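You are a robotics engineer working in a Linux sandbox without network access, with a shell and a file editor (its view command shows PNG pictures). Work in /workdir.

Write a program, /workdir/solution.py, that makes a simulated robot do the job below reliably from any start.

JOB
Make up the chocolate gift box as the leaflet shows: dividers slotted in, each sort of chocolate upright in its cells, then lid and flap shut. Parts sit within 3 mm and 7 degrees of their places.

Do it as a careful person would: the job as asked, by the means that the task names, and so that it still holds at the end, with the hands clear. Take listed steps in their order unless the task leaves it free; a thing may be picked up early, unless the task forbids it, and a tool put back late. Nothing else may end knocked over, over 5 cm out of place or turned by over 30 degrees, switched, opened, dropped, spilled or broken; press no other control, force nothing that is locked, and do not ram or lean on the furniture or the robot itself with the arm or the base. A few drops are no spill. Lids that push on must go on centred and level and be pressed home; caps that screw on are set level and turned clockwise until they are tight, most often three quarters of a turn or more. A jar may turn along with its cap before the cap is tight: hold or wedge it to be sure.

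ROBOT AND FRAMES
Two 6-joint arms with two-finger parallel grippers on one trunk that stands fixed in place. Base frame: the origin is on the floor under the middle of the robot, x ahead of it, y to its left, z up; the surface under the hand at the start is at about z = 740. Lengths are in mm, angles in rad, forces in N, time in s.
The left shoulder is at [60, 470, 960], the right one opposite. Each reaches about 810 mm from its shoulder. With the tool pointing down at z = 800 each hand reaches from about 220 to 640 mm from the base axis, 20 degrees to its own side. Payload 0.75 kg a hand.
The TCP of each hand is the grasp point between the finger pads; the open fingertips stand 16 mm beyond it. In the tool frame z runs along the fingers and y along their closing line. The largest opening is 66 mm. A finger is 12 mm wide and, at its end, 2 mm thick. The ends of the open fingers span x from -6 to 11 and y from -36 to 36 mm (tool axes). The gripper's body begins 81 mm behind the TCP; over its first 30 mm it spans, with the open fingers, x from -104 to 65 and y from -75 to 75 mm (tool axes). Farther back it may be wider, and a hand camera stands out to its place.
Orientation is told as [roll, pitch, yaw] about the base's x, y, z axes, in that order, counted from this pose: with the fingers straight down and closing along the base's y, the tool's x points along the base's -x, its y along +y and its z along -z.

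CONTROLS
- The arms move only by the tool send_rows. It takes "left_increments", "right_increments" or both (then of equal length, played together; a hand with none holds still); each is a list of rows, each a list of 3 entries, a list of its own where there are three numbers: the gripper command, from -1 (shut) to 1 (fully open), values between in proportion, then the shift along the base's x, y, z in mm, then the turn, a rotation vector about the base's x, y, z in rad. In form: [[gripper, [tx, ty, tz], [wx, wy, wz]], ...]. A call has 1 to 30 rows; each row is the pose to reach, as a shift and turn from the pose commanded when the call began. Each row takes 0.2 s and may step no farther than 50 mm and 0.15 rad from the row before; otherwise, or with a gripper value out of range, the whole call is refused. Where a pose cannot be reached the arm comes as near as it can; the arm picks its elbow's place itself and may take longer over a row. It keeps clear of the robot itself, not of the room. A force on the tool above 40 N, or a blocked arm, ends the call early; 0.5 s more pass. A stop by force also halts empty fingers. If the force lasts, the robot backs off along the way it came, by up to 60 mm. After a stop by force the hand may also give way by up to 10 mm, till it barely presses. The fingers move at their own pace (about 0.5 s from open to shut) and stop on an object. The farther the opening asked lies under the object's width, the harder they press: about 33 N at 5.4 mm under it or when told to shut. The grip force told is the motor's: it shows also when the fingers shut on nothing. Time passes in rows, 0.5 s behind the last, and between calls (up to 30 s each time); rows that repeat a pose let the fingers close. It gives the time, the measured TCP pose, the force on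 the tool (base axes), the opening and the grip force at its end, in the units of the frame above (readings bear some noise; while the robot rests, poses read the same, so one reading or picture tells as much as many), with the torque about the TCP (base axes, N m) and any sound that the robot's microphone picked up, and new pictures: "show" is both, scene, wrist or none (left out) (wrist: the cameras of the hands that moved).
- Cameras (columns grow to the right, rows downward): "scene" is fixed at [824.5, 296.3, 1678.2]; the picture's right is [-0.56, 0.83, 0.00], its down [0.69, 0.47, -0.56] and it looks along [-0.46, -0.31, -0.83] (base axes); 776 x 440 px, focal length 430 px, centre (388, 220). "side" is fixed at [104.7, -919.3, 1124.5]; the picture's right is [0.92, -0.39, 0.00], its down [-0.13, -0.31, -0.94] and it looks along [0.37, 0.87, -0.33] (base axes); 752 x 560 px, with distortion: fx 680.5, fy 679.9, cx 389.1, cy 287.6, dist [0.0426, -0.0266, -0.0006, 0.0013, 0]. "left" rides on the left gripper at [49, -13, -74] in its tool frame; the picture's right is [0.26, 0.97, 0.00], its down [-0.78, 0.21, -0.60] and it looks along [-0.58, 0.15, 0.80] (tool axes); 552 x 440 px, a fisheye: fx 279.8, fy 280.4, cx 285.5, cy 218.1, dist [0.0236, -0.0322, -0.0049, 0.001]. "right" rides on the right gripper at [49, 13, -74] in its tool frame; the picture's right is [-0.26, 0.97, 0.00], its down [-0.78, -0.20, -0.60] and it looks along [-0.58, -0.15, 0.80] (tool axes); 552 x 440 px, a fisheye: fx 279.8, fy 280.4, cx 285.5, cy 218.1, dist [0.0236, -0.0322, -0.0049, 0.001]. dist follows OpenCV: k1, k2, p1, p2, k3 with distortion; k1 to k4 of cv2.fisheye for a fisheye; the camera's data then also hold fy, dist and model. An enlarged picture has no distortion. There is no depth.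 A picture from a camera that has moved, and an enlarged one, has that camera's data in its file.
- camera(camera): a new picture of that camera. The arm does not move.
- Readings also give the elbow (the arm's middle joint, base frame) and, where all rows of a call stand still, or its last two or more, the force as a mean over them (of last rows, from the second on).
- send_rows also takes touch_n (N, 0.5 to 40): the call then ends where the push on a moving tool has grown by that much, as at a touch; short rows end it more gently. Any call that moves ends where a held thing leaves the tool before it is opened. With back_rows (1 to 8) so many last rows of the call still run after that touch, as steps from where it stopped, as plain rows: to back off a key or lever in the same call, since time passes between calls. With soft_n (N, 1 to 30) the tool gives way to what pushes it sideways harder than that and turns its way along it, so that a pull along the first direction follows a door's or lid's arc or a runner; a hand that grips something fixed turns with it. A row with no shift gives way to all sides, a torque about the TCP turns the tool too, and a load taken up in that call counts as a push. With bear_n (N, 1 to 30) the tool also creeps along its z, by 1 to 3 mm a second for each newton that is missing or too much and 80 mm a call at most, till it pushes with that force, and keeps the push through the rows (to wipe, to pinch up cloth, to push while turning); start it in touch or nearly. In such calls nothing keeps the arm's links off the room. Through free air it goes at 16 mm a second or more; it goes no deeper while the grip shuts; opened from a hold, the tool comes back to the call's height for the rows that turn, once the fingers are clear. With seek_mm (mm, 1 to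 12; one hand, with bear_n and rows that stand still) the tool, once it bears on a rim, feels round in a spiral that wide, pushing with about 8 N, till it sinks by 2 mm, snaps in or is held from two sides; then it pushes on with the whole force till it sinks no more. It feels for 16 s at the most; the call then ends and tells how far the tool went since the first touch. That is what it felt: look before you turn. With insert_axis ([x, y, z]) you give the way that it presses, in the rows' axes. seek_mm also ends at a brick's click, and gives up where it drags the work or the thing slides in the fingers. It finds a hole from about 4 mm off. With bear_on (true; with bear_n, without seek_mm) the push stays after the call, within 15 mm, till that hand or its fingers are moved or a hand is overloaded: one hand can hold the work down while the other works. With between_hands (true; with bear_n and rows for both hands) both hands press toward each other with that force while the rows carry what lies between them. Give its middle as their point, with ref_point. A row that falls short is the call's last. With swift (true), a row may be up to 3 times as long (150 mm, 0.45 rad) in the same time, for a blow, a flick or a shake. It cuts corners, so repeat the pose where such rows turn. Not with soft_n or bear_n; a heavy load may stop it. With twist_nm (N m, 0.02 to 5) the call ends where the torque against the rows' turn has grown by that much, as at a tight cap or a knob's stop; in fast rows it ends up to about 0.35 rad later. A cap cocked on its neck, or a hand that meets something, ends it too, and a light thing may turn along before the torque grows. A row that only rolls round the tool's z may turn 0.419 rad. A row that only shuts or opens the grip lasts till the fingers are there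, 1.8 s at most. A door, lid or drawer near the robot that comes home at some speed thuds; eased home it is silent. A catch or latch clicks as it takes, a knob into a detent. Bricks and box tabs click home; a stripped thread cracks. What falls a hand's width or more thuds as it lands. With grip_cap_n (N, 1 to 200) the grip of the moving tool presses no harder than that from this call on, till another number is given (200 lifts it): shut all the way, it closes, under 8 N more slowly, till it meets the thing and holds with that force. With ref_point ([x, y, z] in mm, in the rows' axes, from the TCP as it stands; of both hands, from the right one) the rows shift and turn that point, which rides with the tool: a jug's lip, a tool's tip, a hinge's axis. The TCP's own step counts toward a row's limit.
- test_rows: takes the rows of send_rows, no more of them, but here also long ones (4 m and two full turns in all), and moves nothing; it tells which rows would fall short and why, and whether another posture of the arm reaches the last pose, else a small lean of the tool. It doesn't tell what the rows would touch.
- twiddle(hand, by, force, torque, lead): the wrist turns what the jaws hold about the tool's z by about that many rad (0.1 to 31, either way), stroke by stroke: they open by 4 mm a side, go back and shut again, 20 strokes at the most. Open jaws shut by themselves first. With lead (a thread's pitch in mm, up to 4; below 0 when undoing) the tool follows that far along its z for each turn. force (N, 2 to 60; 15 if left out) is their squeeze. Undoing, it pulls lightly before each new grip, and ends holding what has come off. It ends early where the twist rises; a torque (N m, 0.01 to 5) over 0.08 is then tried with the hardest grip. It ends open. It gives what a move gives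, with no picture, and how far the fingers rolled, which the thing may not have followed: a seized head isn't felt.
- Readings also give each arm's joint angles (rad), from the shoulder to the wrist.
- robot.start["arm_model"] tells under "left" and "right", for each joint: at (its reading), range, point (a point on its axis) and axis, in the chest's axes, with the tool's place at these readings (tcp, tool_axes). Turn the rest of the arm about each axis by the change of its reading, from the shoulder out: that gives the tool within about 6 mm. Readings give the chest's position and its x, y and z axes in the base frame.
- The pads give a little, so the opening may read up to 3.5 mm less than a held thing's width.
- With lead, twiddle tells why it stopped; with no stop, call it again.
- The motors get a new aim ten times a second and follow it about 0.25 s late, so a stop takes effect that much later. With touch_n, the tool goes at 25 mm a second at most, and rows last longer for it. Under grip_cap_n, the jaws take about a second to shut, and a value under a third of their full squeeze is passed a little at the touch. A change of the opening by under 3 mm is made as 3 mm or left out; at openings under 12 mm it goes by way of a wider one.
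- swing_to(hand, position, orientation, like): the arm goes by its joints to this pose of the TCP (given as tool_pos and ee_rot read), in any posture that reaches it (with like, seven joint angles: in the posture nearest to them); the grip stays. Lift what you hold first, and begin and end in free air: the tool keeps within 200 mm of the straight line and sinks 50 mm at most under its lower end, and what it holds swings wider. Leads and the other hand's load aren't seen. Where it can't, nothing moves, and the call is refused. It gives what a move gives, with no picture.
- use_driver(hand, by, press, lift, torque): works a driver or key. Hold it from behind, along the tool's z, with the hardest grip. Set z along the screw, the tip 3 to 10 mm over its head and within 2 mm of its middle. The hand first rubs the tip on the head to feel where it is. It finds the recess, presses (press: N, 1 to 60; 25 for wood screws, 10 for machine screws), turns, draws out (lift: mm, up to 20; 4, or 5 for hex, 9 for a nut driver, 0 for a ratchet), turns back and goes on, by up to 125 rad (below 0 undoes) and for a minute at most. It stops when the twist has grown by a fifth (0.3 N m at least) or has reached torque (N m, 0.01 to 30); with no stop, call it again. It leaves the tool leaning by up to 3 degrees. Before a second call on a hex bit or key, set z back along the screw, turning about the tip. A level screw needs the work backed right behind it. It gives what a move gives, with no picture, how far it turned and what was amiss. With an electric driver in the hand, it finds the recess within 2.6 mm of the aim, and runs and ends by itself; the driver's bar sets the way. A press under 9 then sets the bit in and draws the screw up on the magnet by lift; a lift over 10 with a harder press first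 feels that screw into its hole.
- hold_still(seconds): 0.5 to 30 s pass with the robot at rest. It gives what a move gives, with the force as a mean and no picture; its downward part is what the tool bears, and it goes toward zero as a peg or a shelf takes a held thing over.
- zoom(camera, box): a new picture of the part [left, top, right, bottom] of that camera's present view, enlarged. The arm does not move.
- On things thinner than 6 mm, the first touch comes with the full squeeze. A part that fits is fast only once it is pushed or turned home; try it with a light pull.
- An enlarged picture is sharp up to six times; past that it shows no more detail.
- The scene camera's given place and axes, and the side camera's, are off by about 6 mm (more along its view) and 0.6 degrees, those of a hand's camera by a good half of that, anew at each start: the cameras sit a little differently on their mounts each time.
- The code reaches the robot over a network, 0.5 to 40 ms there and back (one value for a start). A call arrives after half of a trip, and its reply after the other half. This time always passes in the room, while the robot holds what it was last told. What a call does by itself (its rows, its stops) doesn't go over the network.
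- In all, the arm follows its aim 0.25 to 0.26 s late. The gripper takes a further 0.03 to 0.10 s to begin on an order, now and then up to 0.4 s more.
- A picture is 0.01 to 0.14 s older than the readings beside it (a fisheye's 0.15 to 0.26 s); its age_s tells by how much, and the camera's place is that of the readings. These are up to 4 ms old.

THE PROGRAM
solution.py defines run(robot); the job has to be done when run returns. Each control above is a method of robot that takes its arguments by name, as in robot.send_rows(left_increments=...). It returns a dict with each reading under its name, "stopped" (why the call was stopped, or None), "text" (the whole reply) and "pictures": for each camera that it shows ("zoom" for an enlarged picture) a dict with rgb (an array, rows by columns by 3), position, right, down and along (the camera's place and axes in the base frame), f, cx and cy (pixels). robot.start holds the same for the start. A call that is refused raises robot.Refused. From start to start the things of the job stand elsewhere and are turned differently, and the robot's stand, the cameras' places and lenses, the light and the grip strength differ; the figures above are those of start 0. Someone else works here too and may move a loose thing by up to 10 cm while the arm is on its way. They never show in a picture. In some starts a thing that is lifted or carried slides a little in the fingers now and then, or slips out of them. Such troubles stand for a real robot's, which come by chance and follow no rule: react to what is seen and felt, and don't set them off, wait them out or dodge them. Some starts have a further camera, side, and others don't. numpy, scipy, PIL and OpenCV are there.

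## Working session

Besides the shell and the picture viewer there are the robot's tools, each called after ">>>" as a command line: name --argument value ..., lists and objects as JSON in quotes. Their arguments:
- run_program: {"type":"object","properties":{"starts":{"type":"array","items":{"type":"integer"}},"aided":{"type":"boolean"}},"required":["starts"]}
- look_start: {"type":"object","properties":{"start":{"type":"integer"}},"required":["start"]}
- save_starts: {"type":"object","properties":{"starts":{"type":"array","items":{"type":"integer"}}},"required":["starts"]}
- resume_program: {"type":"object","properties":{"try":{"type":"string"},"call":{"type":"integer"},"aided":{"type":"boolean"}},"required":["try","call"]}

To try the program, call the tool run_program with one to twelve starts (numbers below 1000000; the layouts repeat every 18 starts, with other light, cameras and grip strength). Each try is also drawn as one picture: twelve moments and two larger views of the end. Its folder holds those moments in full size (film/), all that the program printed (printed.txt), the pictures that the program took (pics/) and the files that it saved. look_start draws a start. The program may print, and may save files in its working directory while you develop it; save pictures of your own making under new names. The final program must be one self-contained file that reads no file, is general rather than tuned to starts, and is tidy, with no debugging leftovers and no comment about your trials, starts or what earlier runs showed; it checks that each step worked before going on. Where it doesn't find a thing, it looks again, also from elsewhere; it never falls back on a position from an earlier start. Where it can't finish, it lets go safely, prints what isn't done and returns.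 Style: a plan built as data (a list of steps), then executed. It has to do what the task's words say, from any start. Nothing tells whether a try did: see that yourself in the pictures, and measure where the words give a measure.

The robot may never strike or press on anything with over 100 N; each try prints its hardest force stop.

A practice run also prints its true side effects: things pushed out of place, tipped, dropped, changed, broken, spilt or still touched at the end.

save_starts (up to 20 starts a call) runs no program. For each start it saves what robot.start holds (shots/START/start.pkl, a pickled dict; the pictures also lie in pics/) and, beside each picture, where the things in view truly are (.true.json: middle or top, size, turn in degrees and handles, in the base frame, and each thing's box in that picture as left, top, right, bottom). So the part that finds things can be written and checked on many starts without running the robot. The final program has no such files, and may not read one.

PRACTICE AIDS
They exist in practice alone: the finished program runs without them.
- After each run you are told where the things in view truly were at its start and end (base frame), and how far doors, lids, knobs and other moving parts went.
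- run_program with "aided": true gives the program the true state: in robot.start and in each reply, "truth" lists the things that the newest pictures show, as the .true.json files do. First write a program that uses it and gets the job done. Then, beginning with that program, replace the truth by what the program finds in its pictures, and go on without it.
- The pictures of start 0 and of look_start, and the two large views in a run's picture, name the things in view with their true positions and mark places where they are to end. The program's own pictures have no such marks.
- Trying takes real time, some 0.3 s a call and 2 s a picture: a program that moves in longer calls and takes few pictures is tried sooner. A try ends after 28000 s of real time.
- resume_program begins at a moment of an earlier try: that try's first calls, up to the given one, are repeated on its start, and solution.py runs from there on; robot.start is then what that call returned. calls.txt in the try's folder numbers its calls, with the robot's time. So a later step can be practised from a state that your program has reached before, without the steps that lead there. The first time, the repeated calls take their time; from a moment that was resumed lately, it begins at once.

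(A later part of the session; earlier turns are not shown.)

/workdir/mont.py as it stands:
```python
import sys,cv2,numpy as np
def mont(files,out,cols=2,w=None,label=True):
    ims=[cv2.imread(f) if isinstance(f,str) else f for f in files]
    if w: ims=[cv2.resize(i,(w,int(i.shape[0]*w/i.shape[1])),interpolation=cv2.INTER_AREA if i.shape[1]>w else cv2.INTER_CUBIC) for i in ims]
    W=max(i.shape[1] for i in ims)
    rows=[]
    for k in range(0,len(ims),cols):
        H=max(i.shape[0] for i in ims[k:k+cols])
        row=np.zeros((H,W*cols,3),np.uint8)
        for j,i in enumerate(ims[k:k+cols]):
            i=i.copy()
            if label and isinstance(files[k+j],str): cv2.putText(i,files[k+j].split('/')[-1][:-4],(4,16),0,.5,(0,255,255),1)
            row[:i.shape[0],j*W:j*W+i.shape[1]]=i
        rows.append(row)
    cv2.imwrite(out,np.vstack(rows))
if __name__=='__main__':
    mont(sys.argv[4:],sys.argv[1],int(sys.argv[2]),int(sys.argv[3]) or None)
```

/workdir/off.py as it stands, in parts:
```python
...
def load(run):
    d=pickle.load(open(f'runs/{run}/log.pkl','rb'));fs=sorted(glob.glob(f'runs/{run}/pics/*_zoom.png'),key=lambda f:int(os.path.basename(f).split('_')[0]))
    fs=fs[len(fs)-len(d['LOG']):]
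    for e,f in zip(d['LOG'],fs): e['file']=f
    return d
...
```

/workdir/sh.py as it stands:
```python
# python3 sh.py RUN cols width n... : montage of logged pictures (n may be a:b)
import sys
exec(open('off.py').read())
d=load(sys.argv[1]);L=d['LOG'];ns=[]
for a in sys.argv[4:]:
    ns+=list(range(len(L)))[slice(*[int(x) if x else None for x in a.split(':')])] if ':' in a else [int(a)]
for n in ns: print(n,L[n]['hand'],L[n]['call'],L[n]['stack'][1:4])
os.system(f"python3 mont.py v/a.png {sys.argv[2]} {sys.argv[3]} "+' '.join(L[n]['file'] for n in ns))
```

View /workdir/v/a.png

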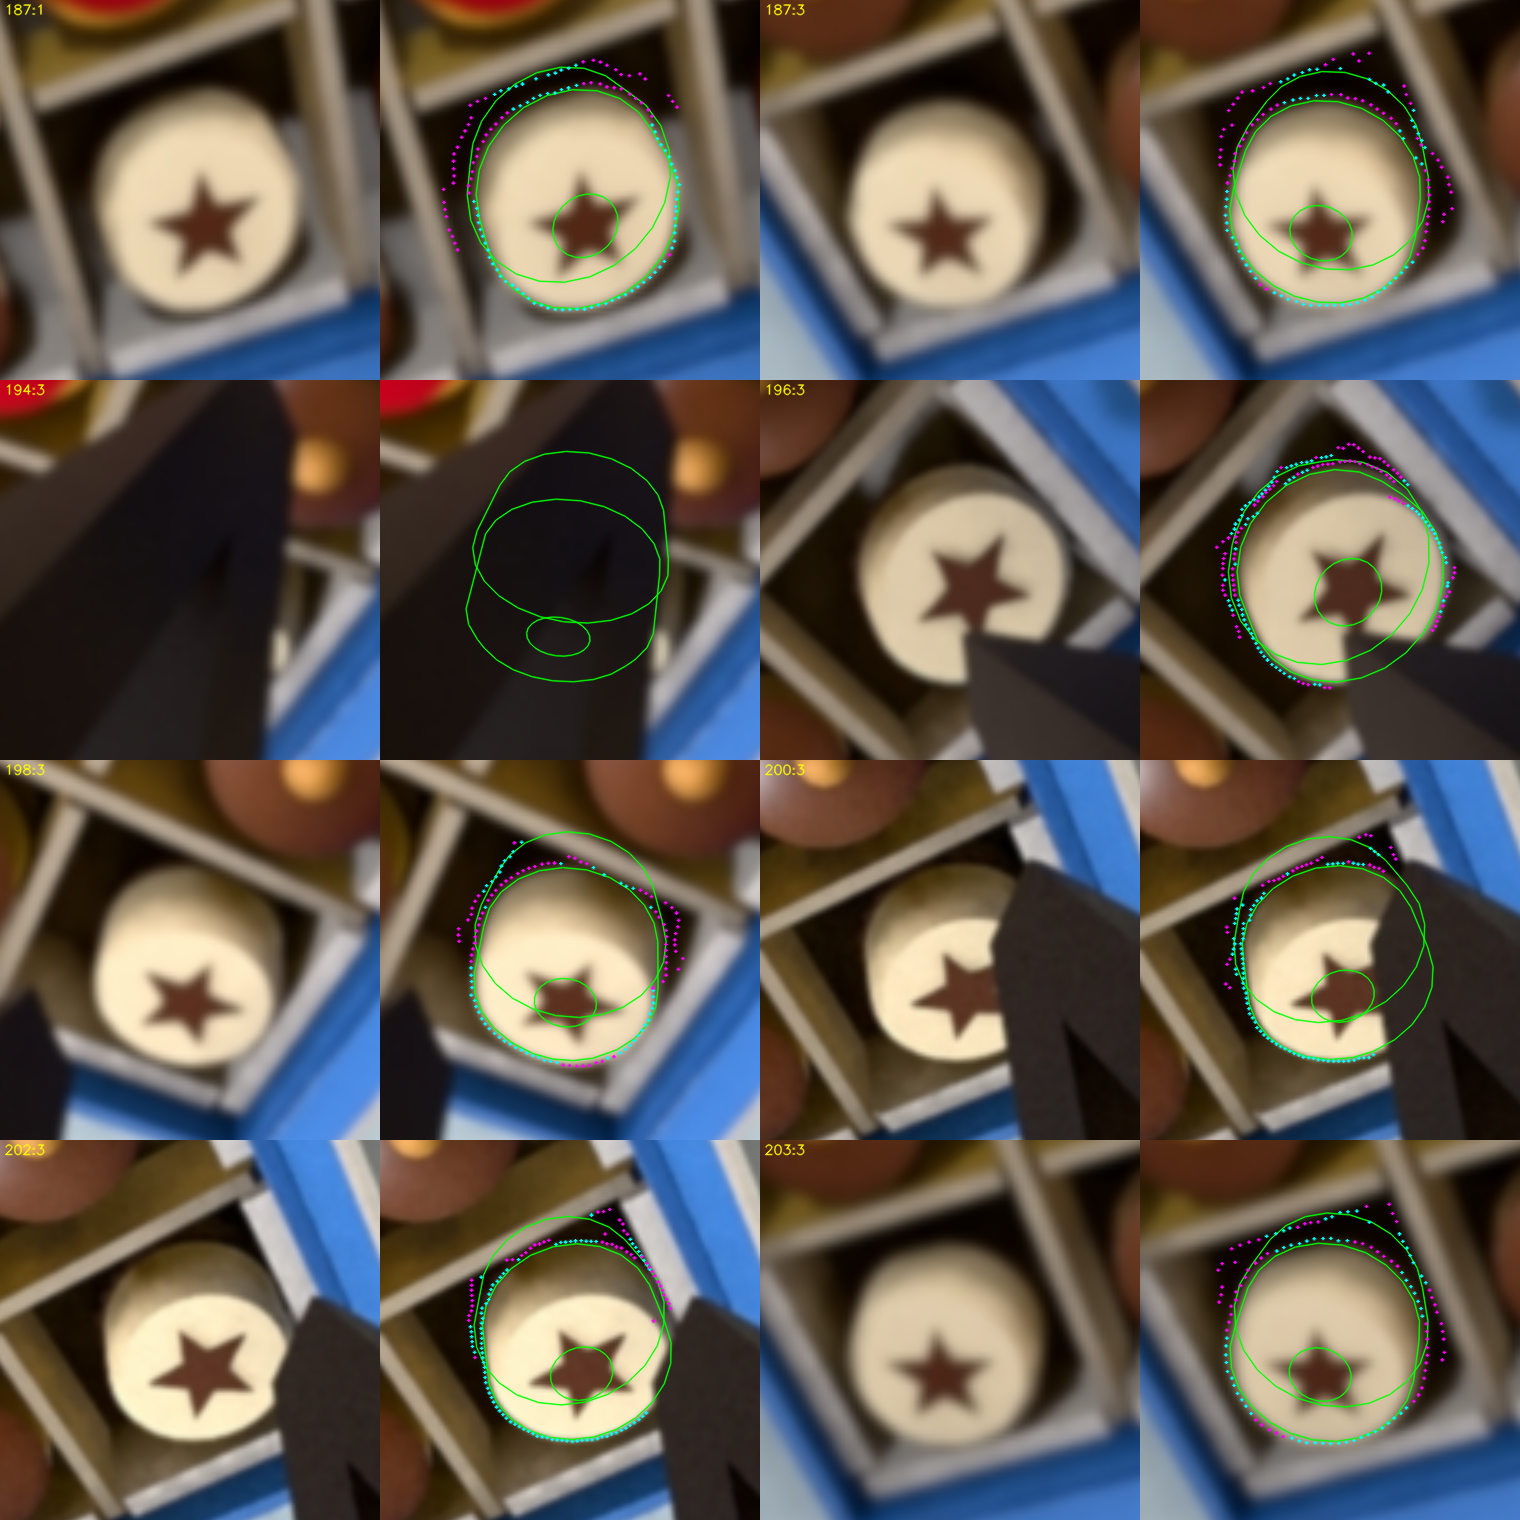

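```bash
cd /workdir && cat > t48.py <<'E'
# true in-cell offsets over time
import sys,pickle,numpy as np
d=pickle.load(open(f'runs/{sys.argv[1]}/log.pkl','rb'));last=None
for e in d['LOG'][int(sys.argv[2]):int(sys.argv[3])]:
    T=e['truth'] or [];b=[t for t in T if 'box' in t['name']]
    if not b: continue
    b=b[0];a=np.radians(b.get('yaw',b.get('turn')));R=np.array([[np.cos(a),-np.sin(a)],[np.sin(a),np.cos(a)]]);o={}
    for t in T:
        if t['name'].endswith('chocolate') and t['centre'][2]<765:
            p=(np.array(t['centre'][:2])-b['centre'][:2])@R
            if (abs(p)<[85,65]).all(): k=np.round(p/41-[.5,0]);o[int((1-k[1])*4+k[0]+2)]=(p-(k+[.5,0])*41).round().astype(int).tolist()
    s=f"{b['centre'][:2]} {b.get('yaw',b.get('turn'))} "+' '.join(f'{k}:{v[0]},{v[1]}' for k,v in sorted(o.items()))
    if s!=last: print(e['n'],e['call'],e['hand'][0],e['stack'][2][:8],s)
    last=s
E
python3 t48.py 033_start43 85 230 | cut -c1-170 | awk '$4!="survey"' | tail -52
```

```text
85 242 r pack_cho [331.0, 14.0] -30.0 
87 256 r check_ce [331.0, 14.0] -30.0 2:-1,-1
95 292 r check_ce [331.0, 14.0] -30.0 2:-1,-1 4:1,-1
99 314 r check_ce [331.0, 14.0] -30.0 2:0,0 4:1,-1 7:0,2
103 329 r check_ce [331.0, 14.0] -30.0 1:-1,0 2:0,0 4:1,-1 7:0,2
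107 354 r check_ce [331.0, 14.0] -30.0 1:-1,0 2:0,0 4:1,-1 5:1,0 7:0,2
111 370 r check_ce [331.0, 14.0] -30.0 1:-1,0 2:0,0 4:1,-1 5:1,0 7:0,2 9:1,-1
119 414 r check_ce [331.0, 14.0] -30.0 1:-1,0 2:0,0 4:1,-1 5:1,0 6:0,1 7:0,2 9:1,-1
132 484 r check_ce [331.0, 14.0] -30.0 1:-1,0 2:0,0 4:1,-1 5:1,0 6:0,1 7:0,2 9:1,-1 11:2,-1
134 497 r check_ce [320.0, 8.0] -24.0 1:0,2 2:2,4 4:1,0 5:2,2 6:1,3 7:1,4 9:1,-1 11:3,1
136 509 r check_ce [320.0, 7.0] -24.0 1:0,2 2:2,5 4:1,0 5:1,2 6:0,3 7:0,3 9:0,0 11:0,-2
138 525 r check_ce [320.0, 8.0] -24.0 1:0,2 2:3,5 4:1,0 5:2,2 6:1,3 7:0,3 9:1,-1 11:-1,-2
158 609 r check_ce [320.0, 8.0] -24.0 1:0,2 2:3,5 4:1,0 5:2,2 6:1,3 7:0,3 8:1,0 9:1,-1 11:-1,-2
186 684 r check_ce [318.0, 6.0] -25.0 1:0,3 2:2,5 4:2,1 5:2,2 6:1,3 7:1,5 8:1,0 9:2,0 10:1,1 11:0,-1
190 702 r check_ce [319.0, 8.0] -26.0 1:0,3 2:2,4 4:1,1 5:2,2 6:1,4 7:2,5 8:1,-1 9:1,0 10:1,1 11:0,0
192 715 r check_ce [319.0, 11.0] -27.0 1:0,1 2:2,4 4:1,0 5:2,2 6:0,3 7:1,5 8:1,-2 9:2,-1 10:1,0 11:1,-1
195 734 r check_ce [319.0, 11.0] -27.0 1:1,0 2:2,4 4:1,0 5:2,2 6:0,3 7:1,5 8:1,-2 9:2,-1 10:1,0 11:1,-1
198 747 r check_ce [319.0, 11.0] -27.0 1:1,0 2:2,3 4:1,0 5:2,2 6:0,3 7:1,5 8:1,-2 9:2,-1 10:1,0 11:1,-1
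200 767 l check_ce [322.0, 12.0] -27.0 1:1,0 2:2,2 4:0,-1 5:1,1 6:0,3 7:1,4 8:1,-2 9:2,-1 10:0,0 11:0,-2
202 784 l check_ce [323.0, 11.0] -27.0 1:1,0 2:-1,0 4:0,-1 5:1,1 6:0,2 7:1,4 8:0,-2 9:0,-1 10:-1,0 11:0,-2
218 833 r check_ce [324.0, 12.0] -27.0 1:1,0 2:0,1 4:1,-2 5:2,1 6:1,2 7:1,4 8:1,-2 9:2,-1 10:0,0 11:1,-1
220 846 r check_ce [325.0, 13.0] -26.0 1:1,-1 2:0,0 4:1,-2 5:1,1 6:1,2 7:1,3 8:0,-2 9:1,-2 10:0,-1 11:0,-3
222 862 r check_ce [327.0, 13.0] -26.0 1:-1,0 2:-1,1 4:0,-1 5:1,1 6:1,2 7:0,3 8:0,-2 9:1,-1 10:1,0 11:-1,-2
224 877 l check_ce [327.0, 13.0] -26.0 1:-1,0 2:-1,1 4:0,-1 5:1,1 6:0,2 7:0,3 8:0,-2 9:1,-1 10:1,0 11:-1,-2
226 895 l check_ce [327.0, 13.0] -26.0 1:-1,0 2:-1,1 4:0,-1 5:1,1 6:1,2 7:0,3 8:0,-2 9:1,-1 10:1,0 11:-1,-2
```

```bash
cd /workdir && grep -v "share\|miss \[" runs/033_start43/dbg.txt | sed -n '/== choc9/,/== choc11/p' | sed "s/np.float64//g; s/\[('.*//" | cut -c1-200 | head -40; sed -n '486,500p' runs/033_start43/calls.txt | cut -c1-220; python3 sh.py 033_start43 4 400 129:137
```

```text
== choc9 call 450 pic 126 t 845.5 real 837 cpu 47
   see foil [ 537.8 -441.1  753.6] [-0.1 -1.   0. ] 1.5384450342103264 9.7 ('right', (60.0), 44)
      settle right 1 [ 1.5  0.5 11.9] call 454
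      settle right 4 [0.9 1.4 2.9] call 458
      grip right 0.0 26.2 6.0 [ 538.2 -451.9  768.5] call 459
   hold [0.6 0.  1.4] [60. 60.] 1.0 1
      settle right 2 [1.2 0.9 2.4] call 464
      grip right 40.2 40.2 0.0 [ 406.  -251.2  784.3] call 465
   see foil [ 401.7 -258.8  768.6] [0. 0. 1.] -1.1579132952115287 1.7 ('right', (0.0), 44)
      settle right 1 [1.9 1.3 5.5] call 469
      settle right 1 [0.8 0.1 2.1] call 470
      grip right 0.0 26.0 6.7 [ 401.9 -259.3  786.4] call 471
   hold [-0.6 -0.  -1.2] [0.  0.2] 1.0 1
   hold [-2.   0.  -2.6] [ 0.2 12. ] 0.9 1
   hold [-0.  -0.  -0.2] [12.  12.4] 0.9 1
      settle right 1 [0.9 0.3 2.1] call 478
      settle right 1 [0.7 0.7 3.8] call 480
   cell [ 0.7 -0.3  8.6 -0.1 -0.1 -0.2] 26.0 yaw 135
      grip right 29.6 29.2 0.0 [367.9 -46.3 779.1] call 481
   placed 11 foil [ 3.  -3.7] 0.73 1.01 
      settle right 1 [0.6 1.1 4.5] call 488
      settle right 4 [0.2 0.2 4.7] call 492
      grip right 24.0 26.2 5.5 [370.9 -52.  780.8] call 493
      grip right 29.8 30.0 0.1 [369.9 -52.8 781.2] call 494
   placed 11 foil [3.9 0.8] 1.0 0.95 
      settle right 2 [0.6 0.3 6.6] call 501
      settle right 3 [0.3 0.4 3.6] call 504
      grip right 24.0 26.4 3.4 [364.9 -57.4 781.1] call 505
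      grip right 30.0 30.4 0.0 [364.8 -57.5 781.2] call 506
   placed 11 foil [ 1.3 -2.3] 0.97 0.87 
      settle right 4 [0.7 0.1 1.2] call 515
      settle right 5 [0.5 0.2 6.7] call 520
      grip right 24.0 26.2 5.6 [365.3 -52.9 780.5] call 521
      grip right 29.8 30.2 0.0 [365.3 -53.  780.9] call 522
   placed 11 foil [-0.5 -1.8] 0.92 1.04 
== choc10 call 525 pic 139 t 980.0 real 976 cpu 53
!! Trouble('no loose chocolate is in sight') ['pack_chocolate'] call 525 pic 139
   placed 0 foil [-1.8  2.9] 0.9 1.19 []
   placed 1 star [0.1 2.4] 0.67 0.69 
   placed 2 nut [2.1 4.8] 0.88 1.11 
486 920.5 s send_rows
487 920.6 s zoom
488 922.8 s send_rows
489 924.1 s send_rows
490 925.5 s send_rows
491 926.8 s send_rows
492 928.2 s send_rows
493 930.1 s send_rows
494 931.9 s send_rows
495 933.6 s send_rows
496 935.6 s send_rows
497 935.6 s zoom
498 938.4 s send_rows
499 938.5 s zoom
500 940.5 s send_rows
129 right 473 ['pick_chocolate', 'pack_chocolate', 'g']
130 right 475 ['look_at_box', 'set_in_cell', 'pack_chocolate']
131 right 477 ['look_at_box', 'set_in_cell', 'pack_chocolate']
132 right 484 ['look_at_box', 'check_cell', 'pack_chocolate']
133 right 487 ['look_at_box', 'pinch_to_middle', 'settle_cell']
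134 right 497 ['look_at_box', 'check_cell', 'settle_cell']
135 right 499 ['look_at_box', 'pinch_to_middle', 'settle_cell']
136 right 509 ['look_at_box', 'check_cell', 'settle_cell']
```

View /workdir/v/a.png

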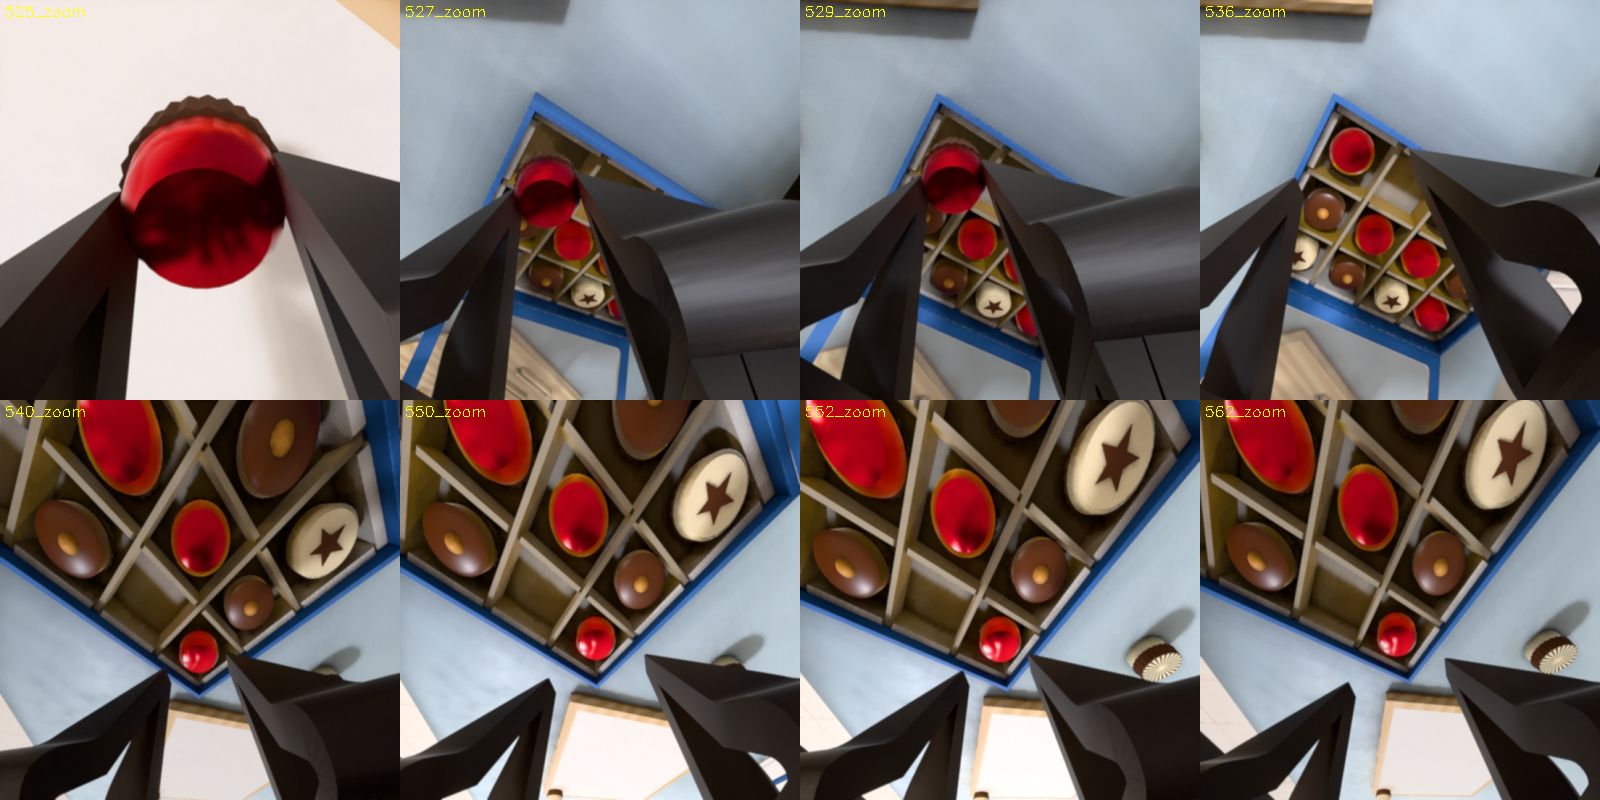

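```bash
cd /workdir; wc -l src/*.py; cat src/a_base.py src/b_arm.py
```

```text
    96 src/a_base.py
   175 src/b_arm.py
   167 src/c_view.py
   157 src/d_solids.py
   183 src/e_choc.py
   115 src/f_hand.py
   106 src/g_bench.py
   233 src/h_worker.py
   121 src/i_survey.py
   107 src/j_box.py
   157 src/k_div.py
   326 src/l_pack.py
   117 src/m_lid.py
    94 src/n_stock.py
    47 src/z_run.py
  2201 total
"""Makes up the chocolate gift box: dividers, chocolates, lid and flap.

The arms are soft and their readings are some millimetres and degrees off, so every
fine move is steered by fitting models of the parts to the hand cameras' pictures.
Lengths are in mm, angles in rad, and poses are 4 x 4 matrices.
"""
from copy import copy
from dataclasses import dataclass, field
from functools import cached_property, lru_cache
from itertools import product

import cv2
import numpy as np
from numpy.linalg import inv, norm
from scipy import ndimage
from scipy.optimize import least_squares
from scipy.spatial.transform import Rotation

TABLE = 740.0
UP = np.array([0.0, 0.0, 1.0])


class Trouble(Exception):
    """A step did not work out; the message says what was seen."""


# ------------------------------------------------------------------ geometry

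def turn(vector):
    return cv2.Rodrigues(np.asarray(vector, float))[0]


def turn_of(matrix):
    return Rotation.from_matrix(matrix).as_rotvec()


def frame(rotation=np.eye(3), origin=(0, 0, 0)):
    pose = np.zeros(rotation.shape[:-2] + (4, 4))
    pose[..., :3, :3], pose[..., :3, 3], pose[..., 3, 3] = rotation, origin, 1
    return pose


def flat(x, y, z, yaw=0.0):
    return frame(turn([0, 0, yaw]), [x, y, z])


def nudge(six):
    return frame(turn(six[3:]), six[:3])


def six_of(pose):
    return np.r_[pose[:3, 3], turn_of(pose[:3, :3])]


def shifted(pose, shift):
    return frame(pose[..., :3, :3], pose[..., :3, 3] + shift)


def carry(pose, points):
    """Points moved by a pose, or by each of a stack of poses."""
    origin = pose[:3, 3] if pose.ndim == 2 else pose[:, None, :3, 3]
    return np.asarray(points, float) @ pose[..., :3, :3].swapaxes(-1, -2) + origin


def unit(vector):
    vector = np.asarray(vector, float)
    return vector / np.maximum(norm(vector, axis=-1, keepdims=True), 1e-9)


def yaw_of(pose):
    return np.arctan2(pose[1, 0], pose[0, 0])


def levelled(pose, height=TABLE):
    return flat(pose[0, 3], pose[1, 3], height, yaw_of(pose))


def wrap(angle, period=2 * np.pi):
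    return (angle + period / 2) % period - period / 2


def angle_between(a, b):
    return np.arccos(np.clip(unit(a) @ unit(b), -1, 1))


def turn_onto(a, b):
    """The shortest rotation that takes direction a to direction b."""
    axis = np.cross(a, b)
    if norm(axis) < 1e-9:
        axis = np.cross(a, [0.6, 0.8, 0.0])
    return turn(unit(axis) * angle_between(a, b))


def tool_turn(yaw, pitch=0.0):
    """Fingers down, looking along yaw; a positive pitch leans the wrist toward the camera's side."""
    return turn([0, 0, yaw]) @ turn([0, -pitch, 0]) @ np.diag([-1.0, 1.0, -1.0])


# ------------------------------------------------------------------ arms

UPPER_ARM, FOREARM, HAND, ELBOW_SET = 305.9, 299.6, 199.6, 0.1974
FLANGE = np.array([[0.0, 0, 1], [0, 1, 0], [-1, 0, 0]])
JOINT_LOW = np.array([-1.9, -1.0, 0.62, -1.9, 0.25, -2.95])
JOINT_HIGH = np.array([1.9, 1.19, 2.75, 1.9, 2.12, 2.95])
OPEN = 66.0


def about(axis, angles):
    """Rotations about the x, y or z axis."""
    matrix = np.zeros(np.shape(angles) + (3, 3))
    a, b = (axis + 1) % 3, (axis + 2) % 3
    matrix[..., axis, axis] = 1
    matrix[..., a, a] = matrix[..., b, b] = np.cos(angles)
    matrix[..., b, a], matrix[..., a, b] = np.sin(angles), -np.sin(angles)
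    return matrix


def forward(shoulder, joints):
    """The tool pose for six joint angles (or for a stack of them)."""
    q = np.moveaxis(joints, -1, 0)
    upper, fore = about(2, q[0]) @ about(1, q[1] + ELBOW_SET), about(2, q[0]) @ about(1, q[1] + q[2] - np.pi / 2)
    rotation = fore @ about(0, q[3]) @ about(1, q[4]) @ about(0, q[5]) @ FLANGE
    return frame(rotation, shoulder + UPPER_ARM * upper[..., 2] + FOREARM * fore[..., 0] + HAND * rotation[..., 2])


def inverse(shoulder, pose):
    """Joint angles for a tool pose (or a stack of poses), elbow up."""
    w = pose[..., :3, 3] - HAND * pose[..., :3, 2] - shoulder
    waist, level, far = np.arctan2(w[..., 1], w[..., 0]), norm(w[..., :2], axis=-1), norm(w, axis=-1)
    upper = np.arctan2(level, w[..., 2]) - np.arccos(
        np.clip((UPPER_ARM ** 2 + far ** 2 - FOREARM ** 2) / (2 * UPPER_ARM * far), -1, 1))
    bend = np.arccos(np.clip((far ** 2 - UPPER_ARM ** 2 - FOREARM ** 2) / (2 * UPPER_ARM * FOREARM), -1, 1))
    fore = about(2, waist) @ about(1, upper + bend - np.pi / 2)
    m = fore.swapaxes(-1, -2) @ pose[..., :3, :3] @ FLANGE.T
    return np.stack([waist, upper - ELBOW_SET, bend + ELBOW_SET, np.arctan2(m[..., 1, 0], -m[..., 2, 0]),
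                     np.arccos(np.clip(m[..., 0, 0], -1, 1)), np.arctan2(m[..., 0, 1], m[..., 0, 2])], -1)


def subdivide(start, goal, step=49.0, angle=0.148):
    """Poses along the straight way from start to goal, in steps that a row allows."""
    shift, swing = goal[:3, 3] - start[:3, 3], turn_of(goal[:3, :3] @ start[:3, :3].T)
    count = int(np.ceil(max(norm(shift) / step, norm(swing) / angle, 1e-3)))
    return [frame(turn(swing * k / count) @ start[:3, :3], start[:3, 3] + shift * k / count)
            for k in range(1, count + 1)]


class Arm:
    """One arm. Poses are best estimates of the true ones; joint friction is made up for."""

    def __init__(self, robot, name):
        self.robot, self.name = robot, name
        self.side = 1 if name == "left" else -1
        self.shoulder = np.add(robot.start["arm_model"][name]["point"][1], robot.start["chest position"])
        self.bias = np.zeros(6)                                 # true joints less read joints
        self.sag = np.array([0, 18, 11, 0, 0, 0]) * 1e-3        # read less commanded, mid-friction
        self.band = np.array([5, 13, 6, 2, 2, 4]) * 1e-3        # half the friction band
        self.last_way = np.zeros(6)
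        self.opening, self.cap, self.clicked = OPEN, 200, False
        self.note(robot.start)
        self.command, self.adrift = self.read, True             # adrift: the command is only guessed

    def note(self, reply):
        rotation = Rotation.from_euler("xyz", reply[self.name + "_ee_rot"]).as_matrix() @ tool_turn(0)
        self.read = frame(rotation, reply[self.name + "_tool_pos"])
        self.joints = inverse(self.shoulder, self.read)
        self.width = reply[self.name + "_width"]
        self.clicked |= "click" in reply.get("text", "")
        self.reply = reply

    @property
    def pose(self):
        return self.pose_at(self.joints)

    def pose_at(self, joints):
        return forward(self.shoulder, joints + self.bias)

    def joints_for(self, pose):
        return inverse(self.shoulder, pose) - self.bias

    def slack(self, pose):
        """How far the joints stay from their limits; below zero the pose is out of reach."""
        q = self.joints_for(pose)
        return np.minimum(q - JOINT_LOW, JOINT_HIGH - q).min(-1)

    def play(self, commands, **options):
        """Sends commanded poses as rows."""
        grip = float(np.clip(2 * self.opening / OPEN - 1, -1, 1))
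        while commands:
            rows = []
            for pose in commands[:30]:
                swing = turn_of(pose[:3, :3] @ self.command[:3, :3].T)
                if rows and (norm(swing) > 2.6 or norm(swing - rows[-1][2]) > 0.1495):
                    break
                rows.append([grip, (pose[:3, 3] - self.command[:3, 3]).tolist(), swing.tolist()])
            self.note(self.robot.send_rows(**{self.name + "_increments": rows}, **options))
            if self.reply["stopped"] or "out of reach" in self.reply["text"]:
                self.command, self.adrift = forward(self.shoulder, self.joints - self.sag), True
                self.last_way[:] = 0
                raise Trouble(f"the {self.name} arm stopped: {self.reply['stopped'] or 'out of reach'}")
            self.command, commands = commands[len(rows) - 1], commands[len(rows):]

    def anchor(self):
        """In free air, sets the robot's own command to a known pose."""
        pose = forward(self.shoulder, self.joints - self.sag)
        angles = Rotation.from_matrix(pose[:3, :3] @ tool_turn(0)).as_euler("xyz")
        self.note(self.robot.swing_to(hand=self.name, position=pose[:3, 3].tolist(), orientation=angles.tolist(),
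                                      like=list(self.reply[self.name + "_joint angles"])))
        self.command, self.adrift = pose, False

    def follow(self, path, learn=True, still=6e-4):
        """Runs through joint positions, each joint leading by its friction."""
        began, before = self.joints, self.joints
        commands = [self.command]
        way = np.zeros(6)
        for index, q in enumerate(path):
            way = np.where(abs(q - before) > still, np.sign(q - before), way)
            goals = [q - self.sag + way * self.band]
            if index == 0 and len(path) > 1:
                goals.insert(0, before - self.sag + 0.8 * way * self.band)
            for goal in goals:
                commands += subdivide(commands[-1], forward(self.shoulder, goal))
            before = q
        self.play(commands[1:] + commands[-1:] * 3)         # rest, as pictures lag behind the readings
        if learn:
            missed = np.clip(self.joints - path[-1], -0.02, 0.02) * (way != 0)
            reversed_nearby = (way * self.last_way < 0) & (abs(path[-1] - began).max() < 0.1)
            wider = np.clip(self.band - 0.15 * missed * way * reversed_nearby, 0.001, 0.02) - self.band
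            self.band += wider
            self.sag += np.where(abs(missed) > 0.008, 0.8, [0.6, 0.6, 0.5, 0.5, 0.25, 0.5]) * missed
        self.last_way = np.where(way != 0, way, self.last_way)

    def move(self, *goals, step=12.0, learn=True):
        """Goes along straight ways through the goals."""
        poses = [self.pose]
        for goal in goals:
            poses += subdivide(poses[-1], goal, step, step / 200)
        path = self.joints_for(np.array(poses[1:]))
        if (path < JOINT_LOW - 0.09).any() or (path > JOINT_HIGH + [0, 0.03, 0, 0, 0.07, 0.09]).any():
            raise Trouble(f"the {self.name} arm can't reach there")
        self.follow(path, learn)

    def error(self, goal):
        """How far the hand is from a pose: across the fingers, along them, and in angle."""
        six = six_of(inv(goal) @ self.pose)
        return np.array([norm(six[:2] + 20 * six[4:2:-1] * [1, -1]), abs(six[2]), norm(six[3:])])

    def settle(self, goal, across=1.0, along=1.5, angle=0.03, tries=4):
        """Moves, then corrects until the readings agree with the goal; the later tries ask for less."""
        for tried in range(tries):
            if (self.error(goal) < np.multiply([across, along, angle], max(1, 0.6 + 0.14 * tried))).all():
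                break
            self.move(goal)

    def grip(self, opening, cap=None, rows=3):
        self.opening = opening
        options = {}
        if cap is not None and cap != self.cap:
            self.cap, options = cap, {"grip_cap_n": cap}
        rest, read = forward(self.shoulder, self.joints - self.sag), self.read
        try:
            self.play(subdivide(self.command, rest) + [rest] * (rows - 1), **options)
        except Trouble:
            if "left the tool" not in str(self.reply["stopped"]):
                raise
            self.command = read                 # a thing slid away from the closing fingers, which ends a call
            self.play(subdivide(self.command, rest) + [rest] * (rows - 1))

    @property
    def stalled(self):
        """Whether the fingers press on something."""
        return self.width > self.opening + 0.7 and self.reply[self.name + "_gripper_force"] > 1.5
```

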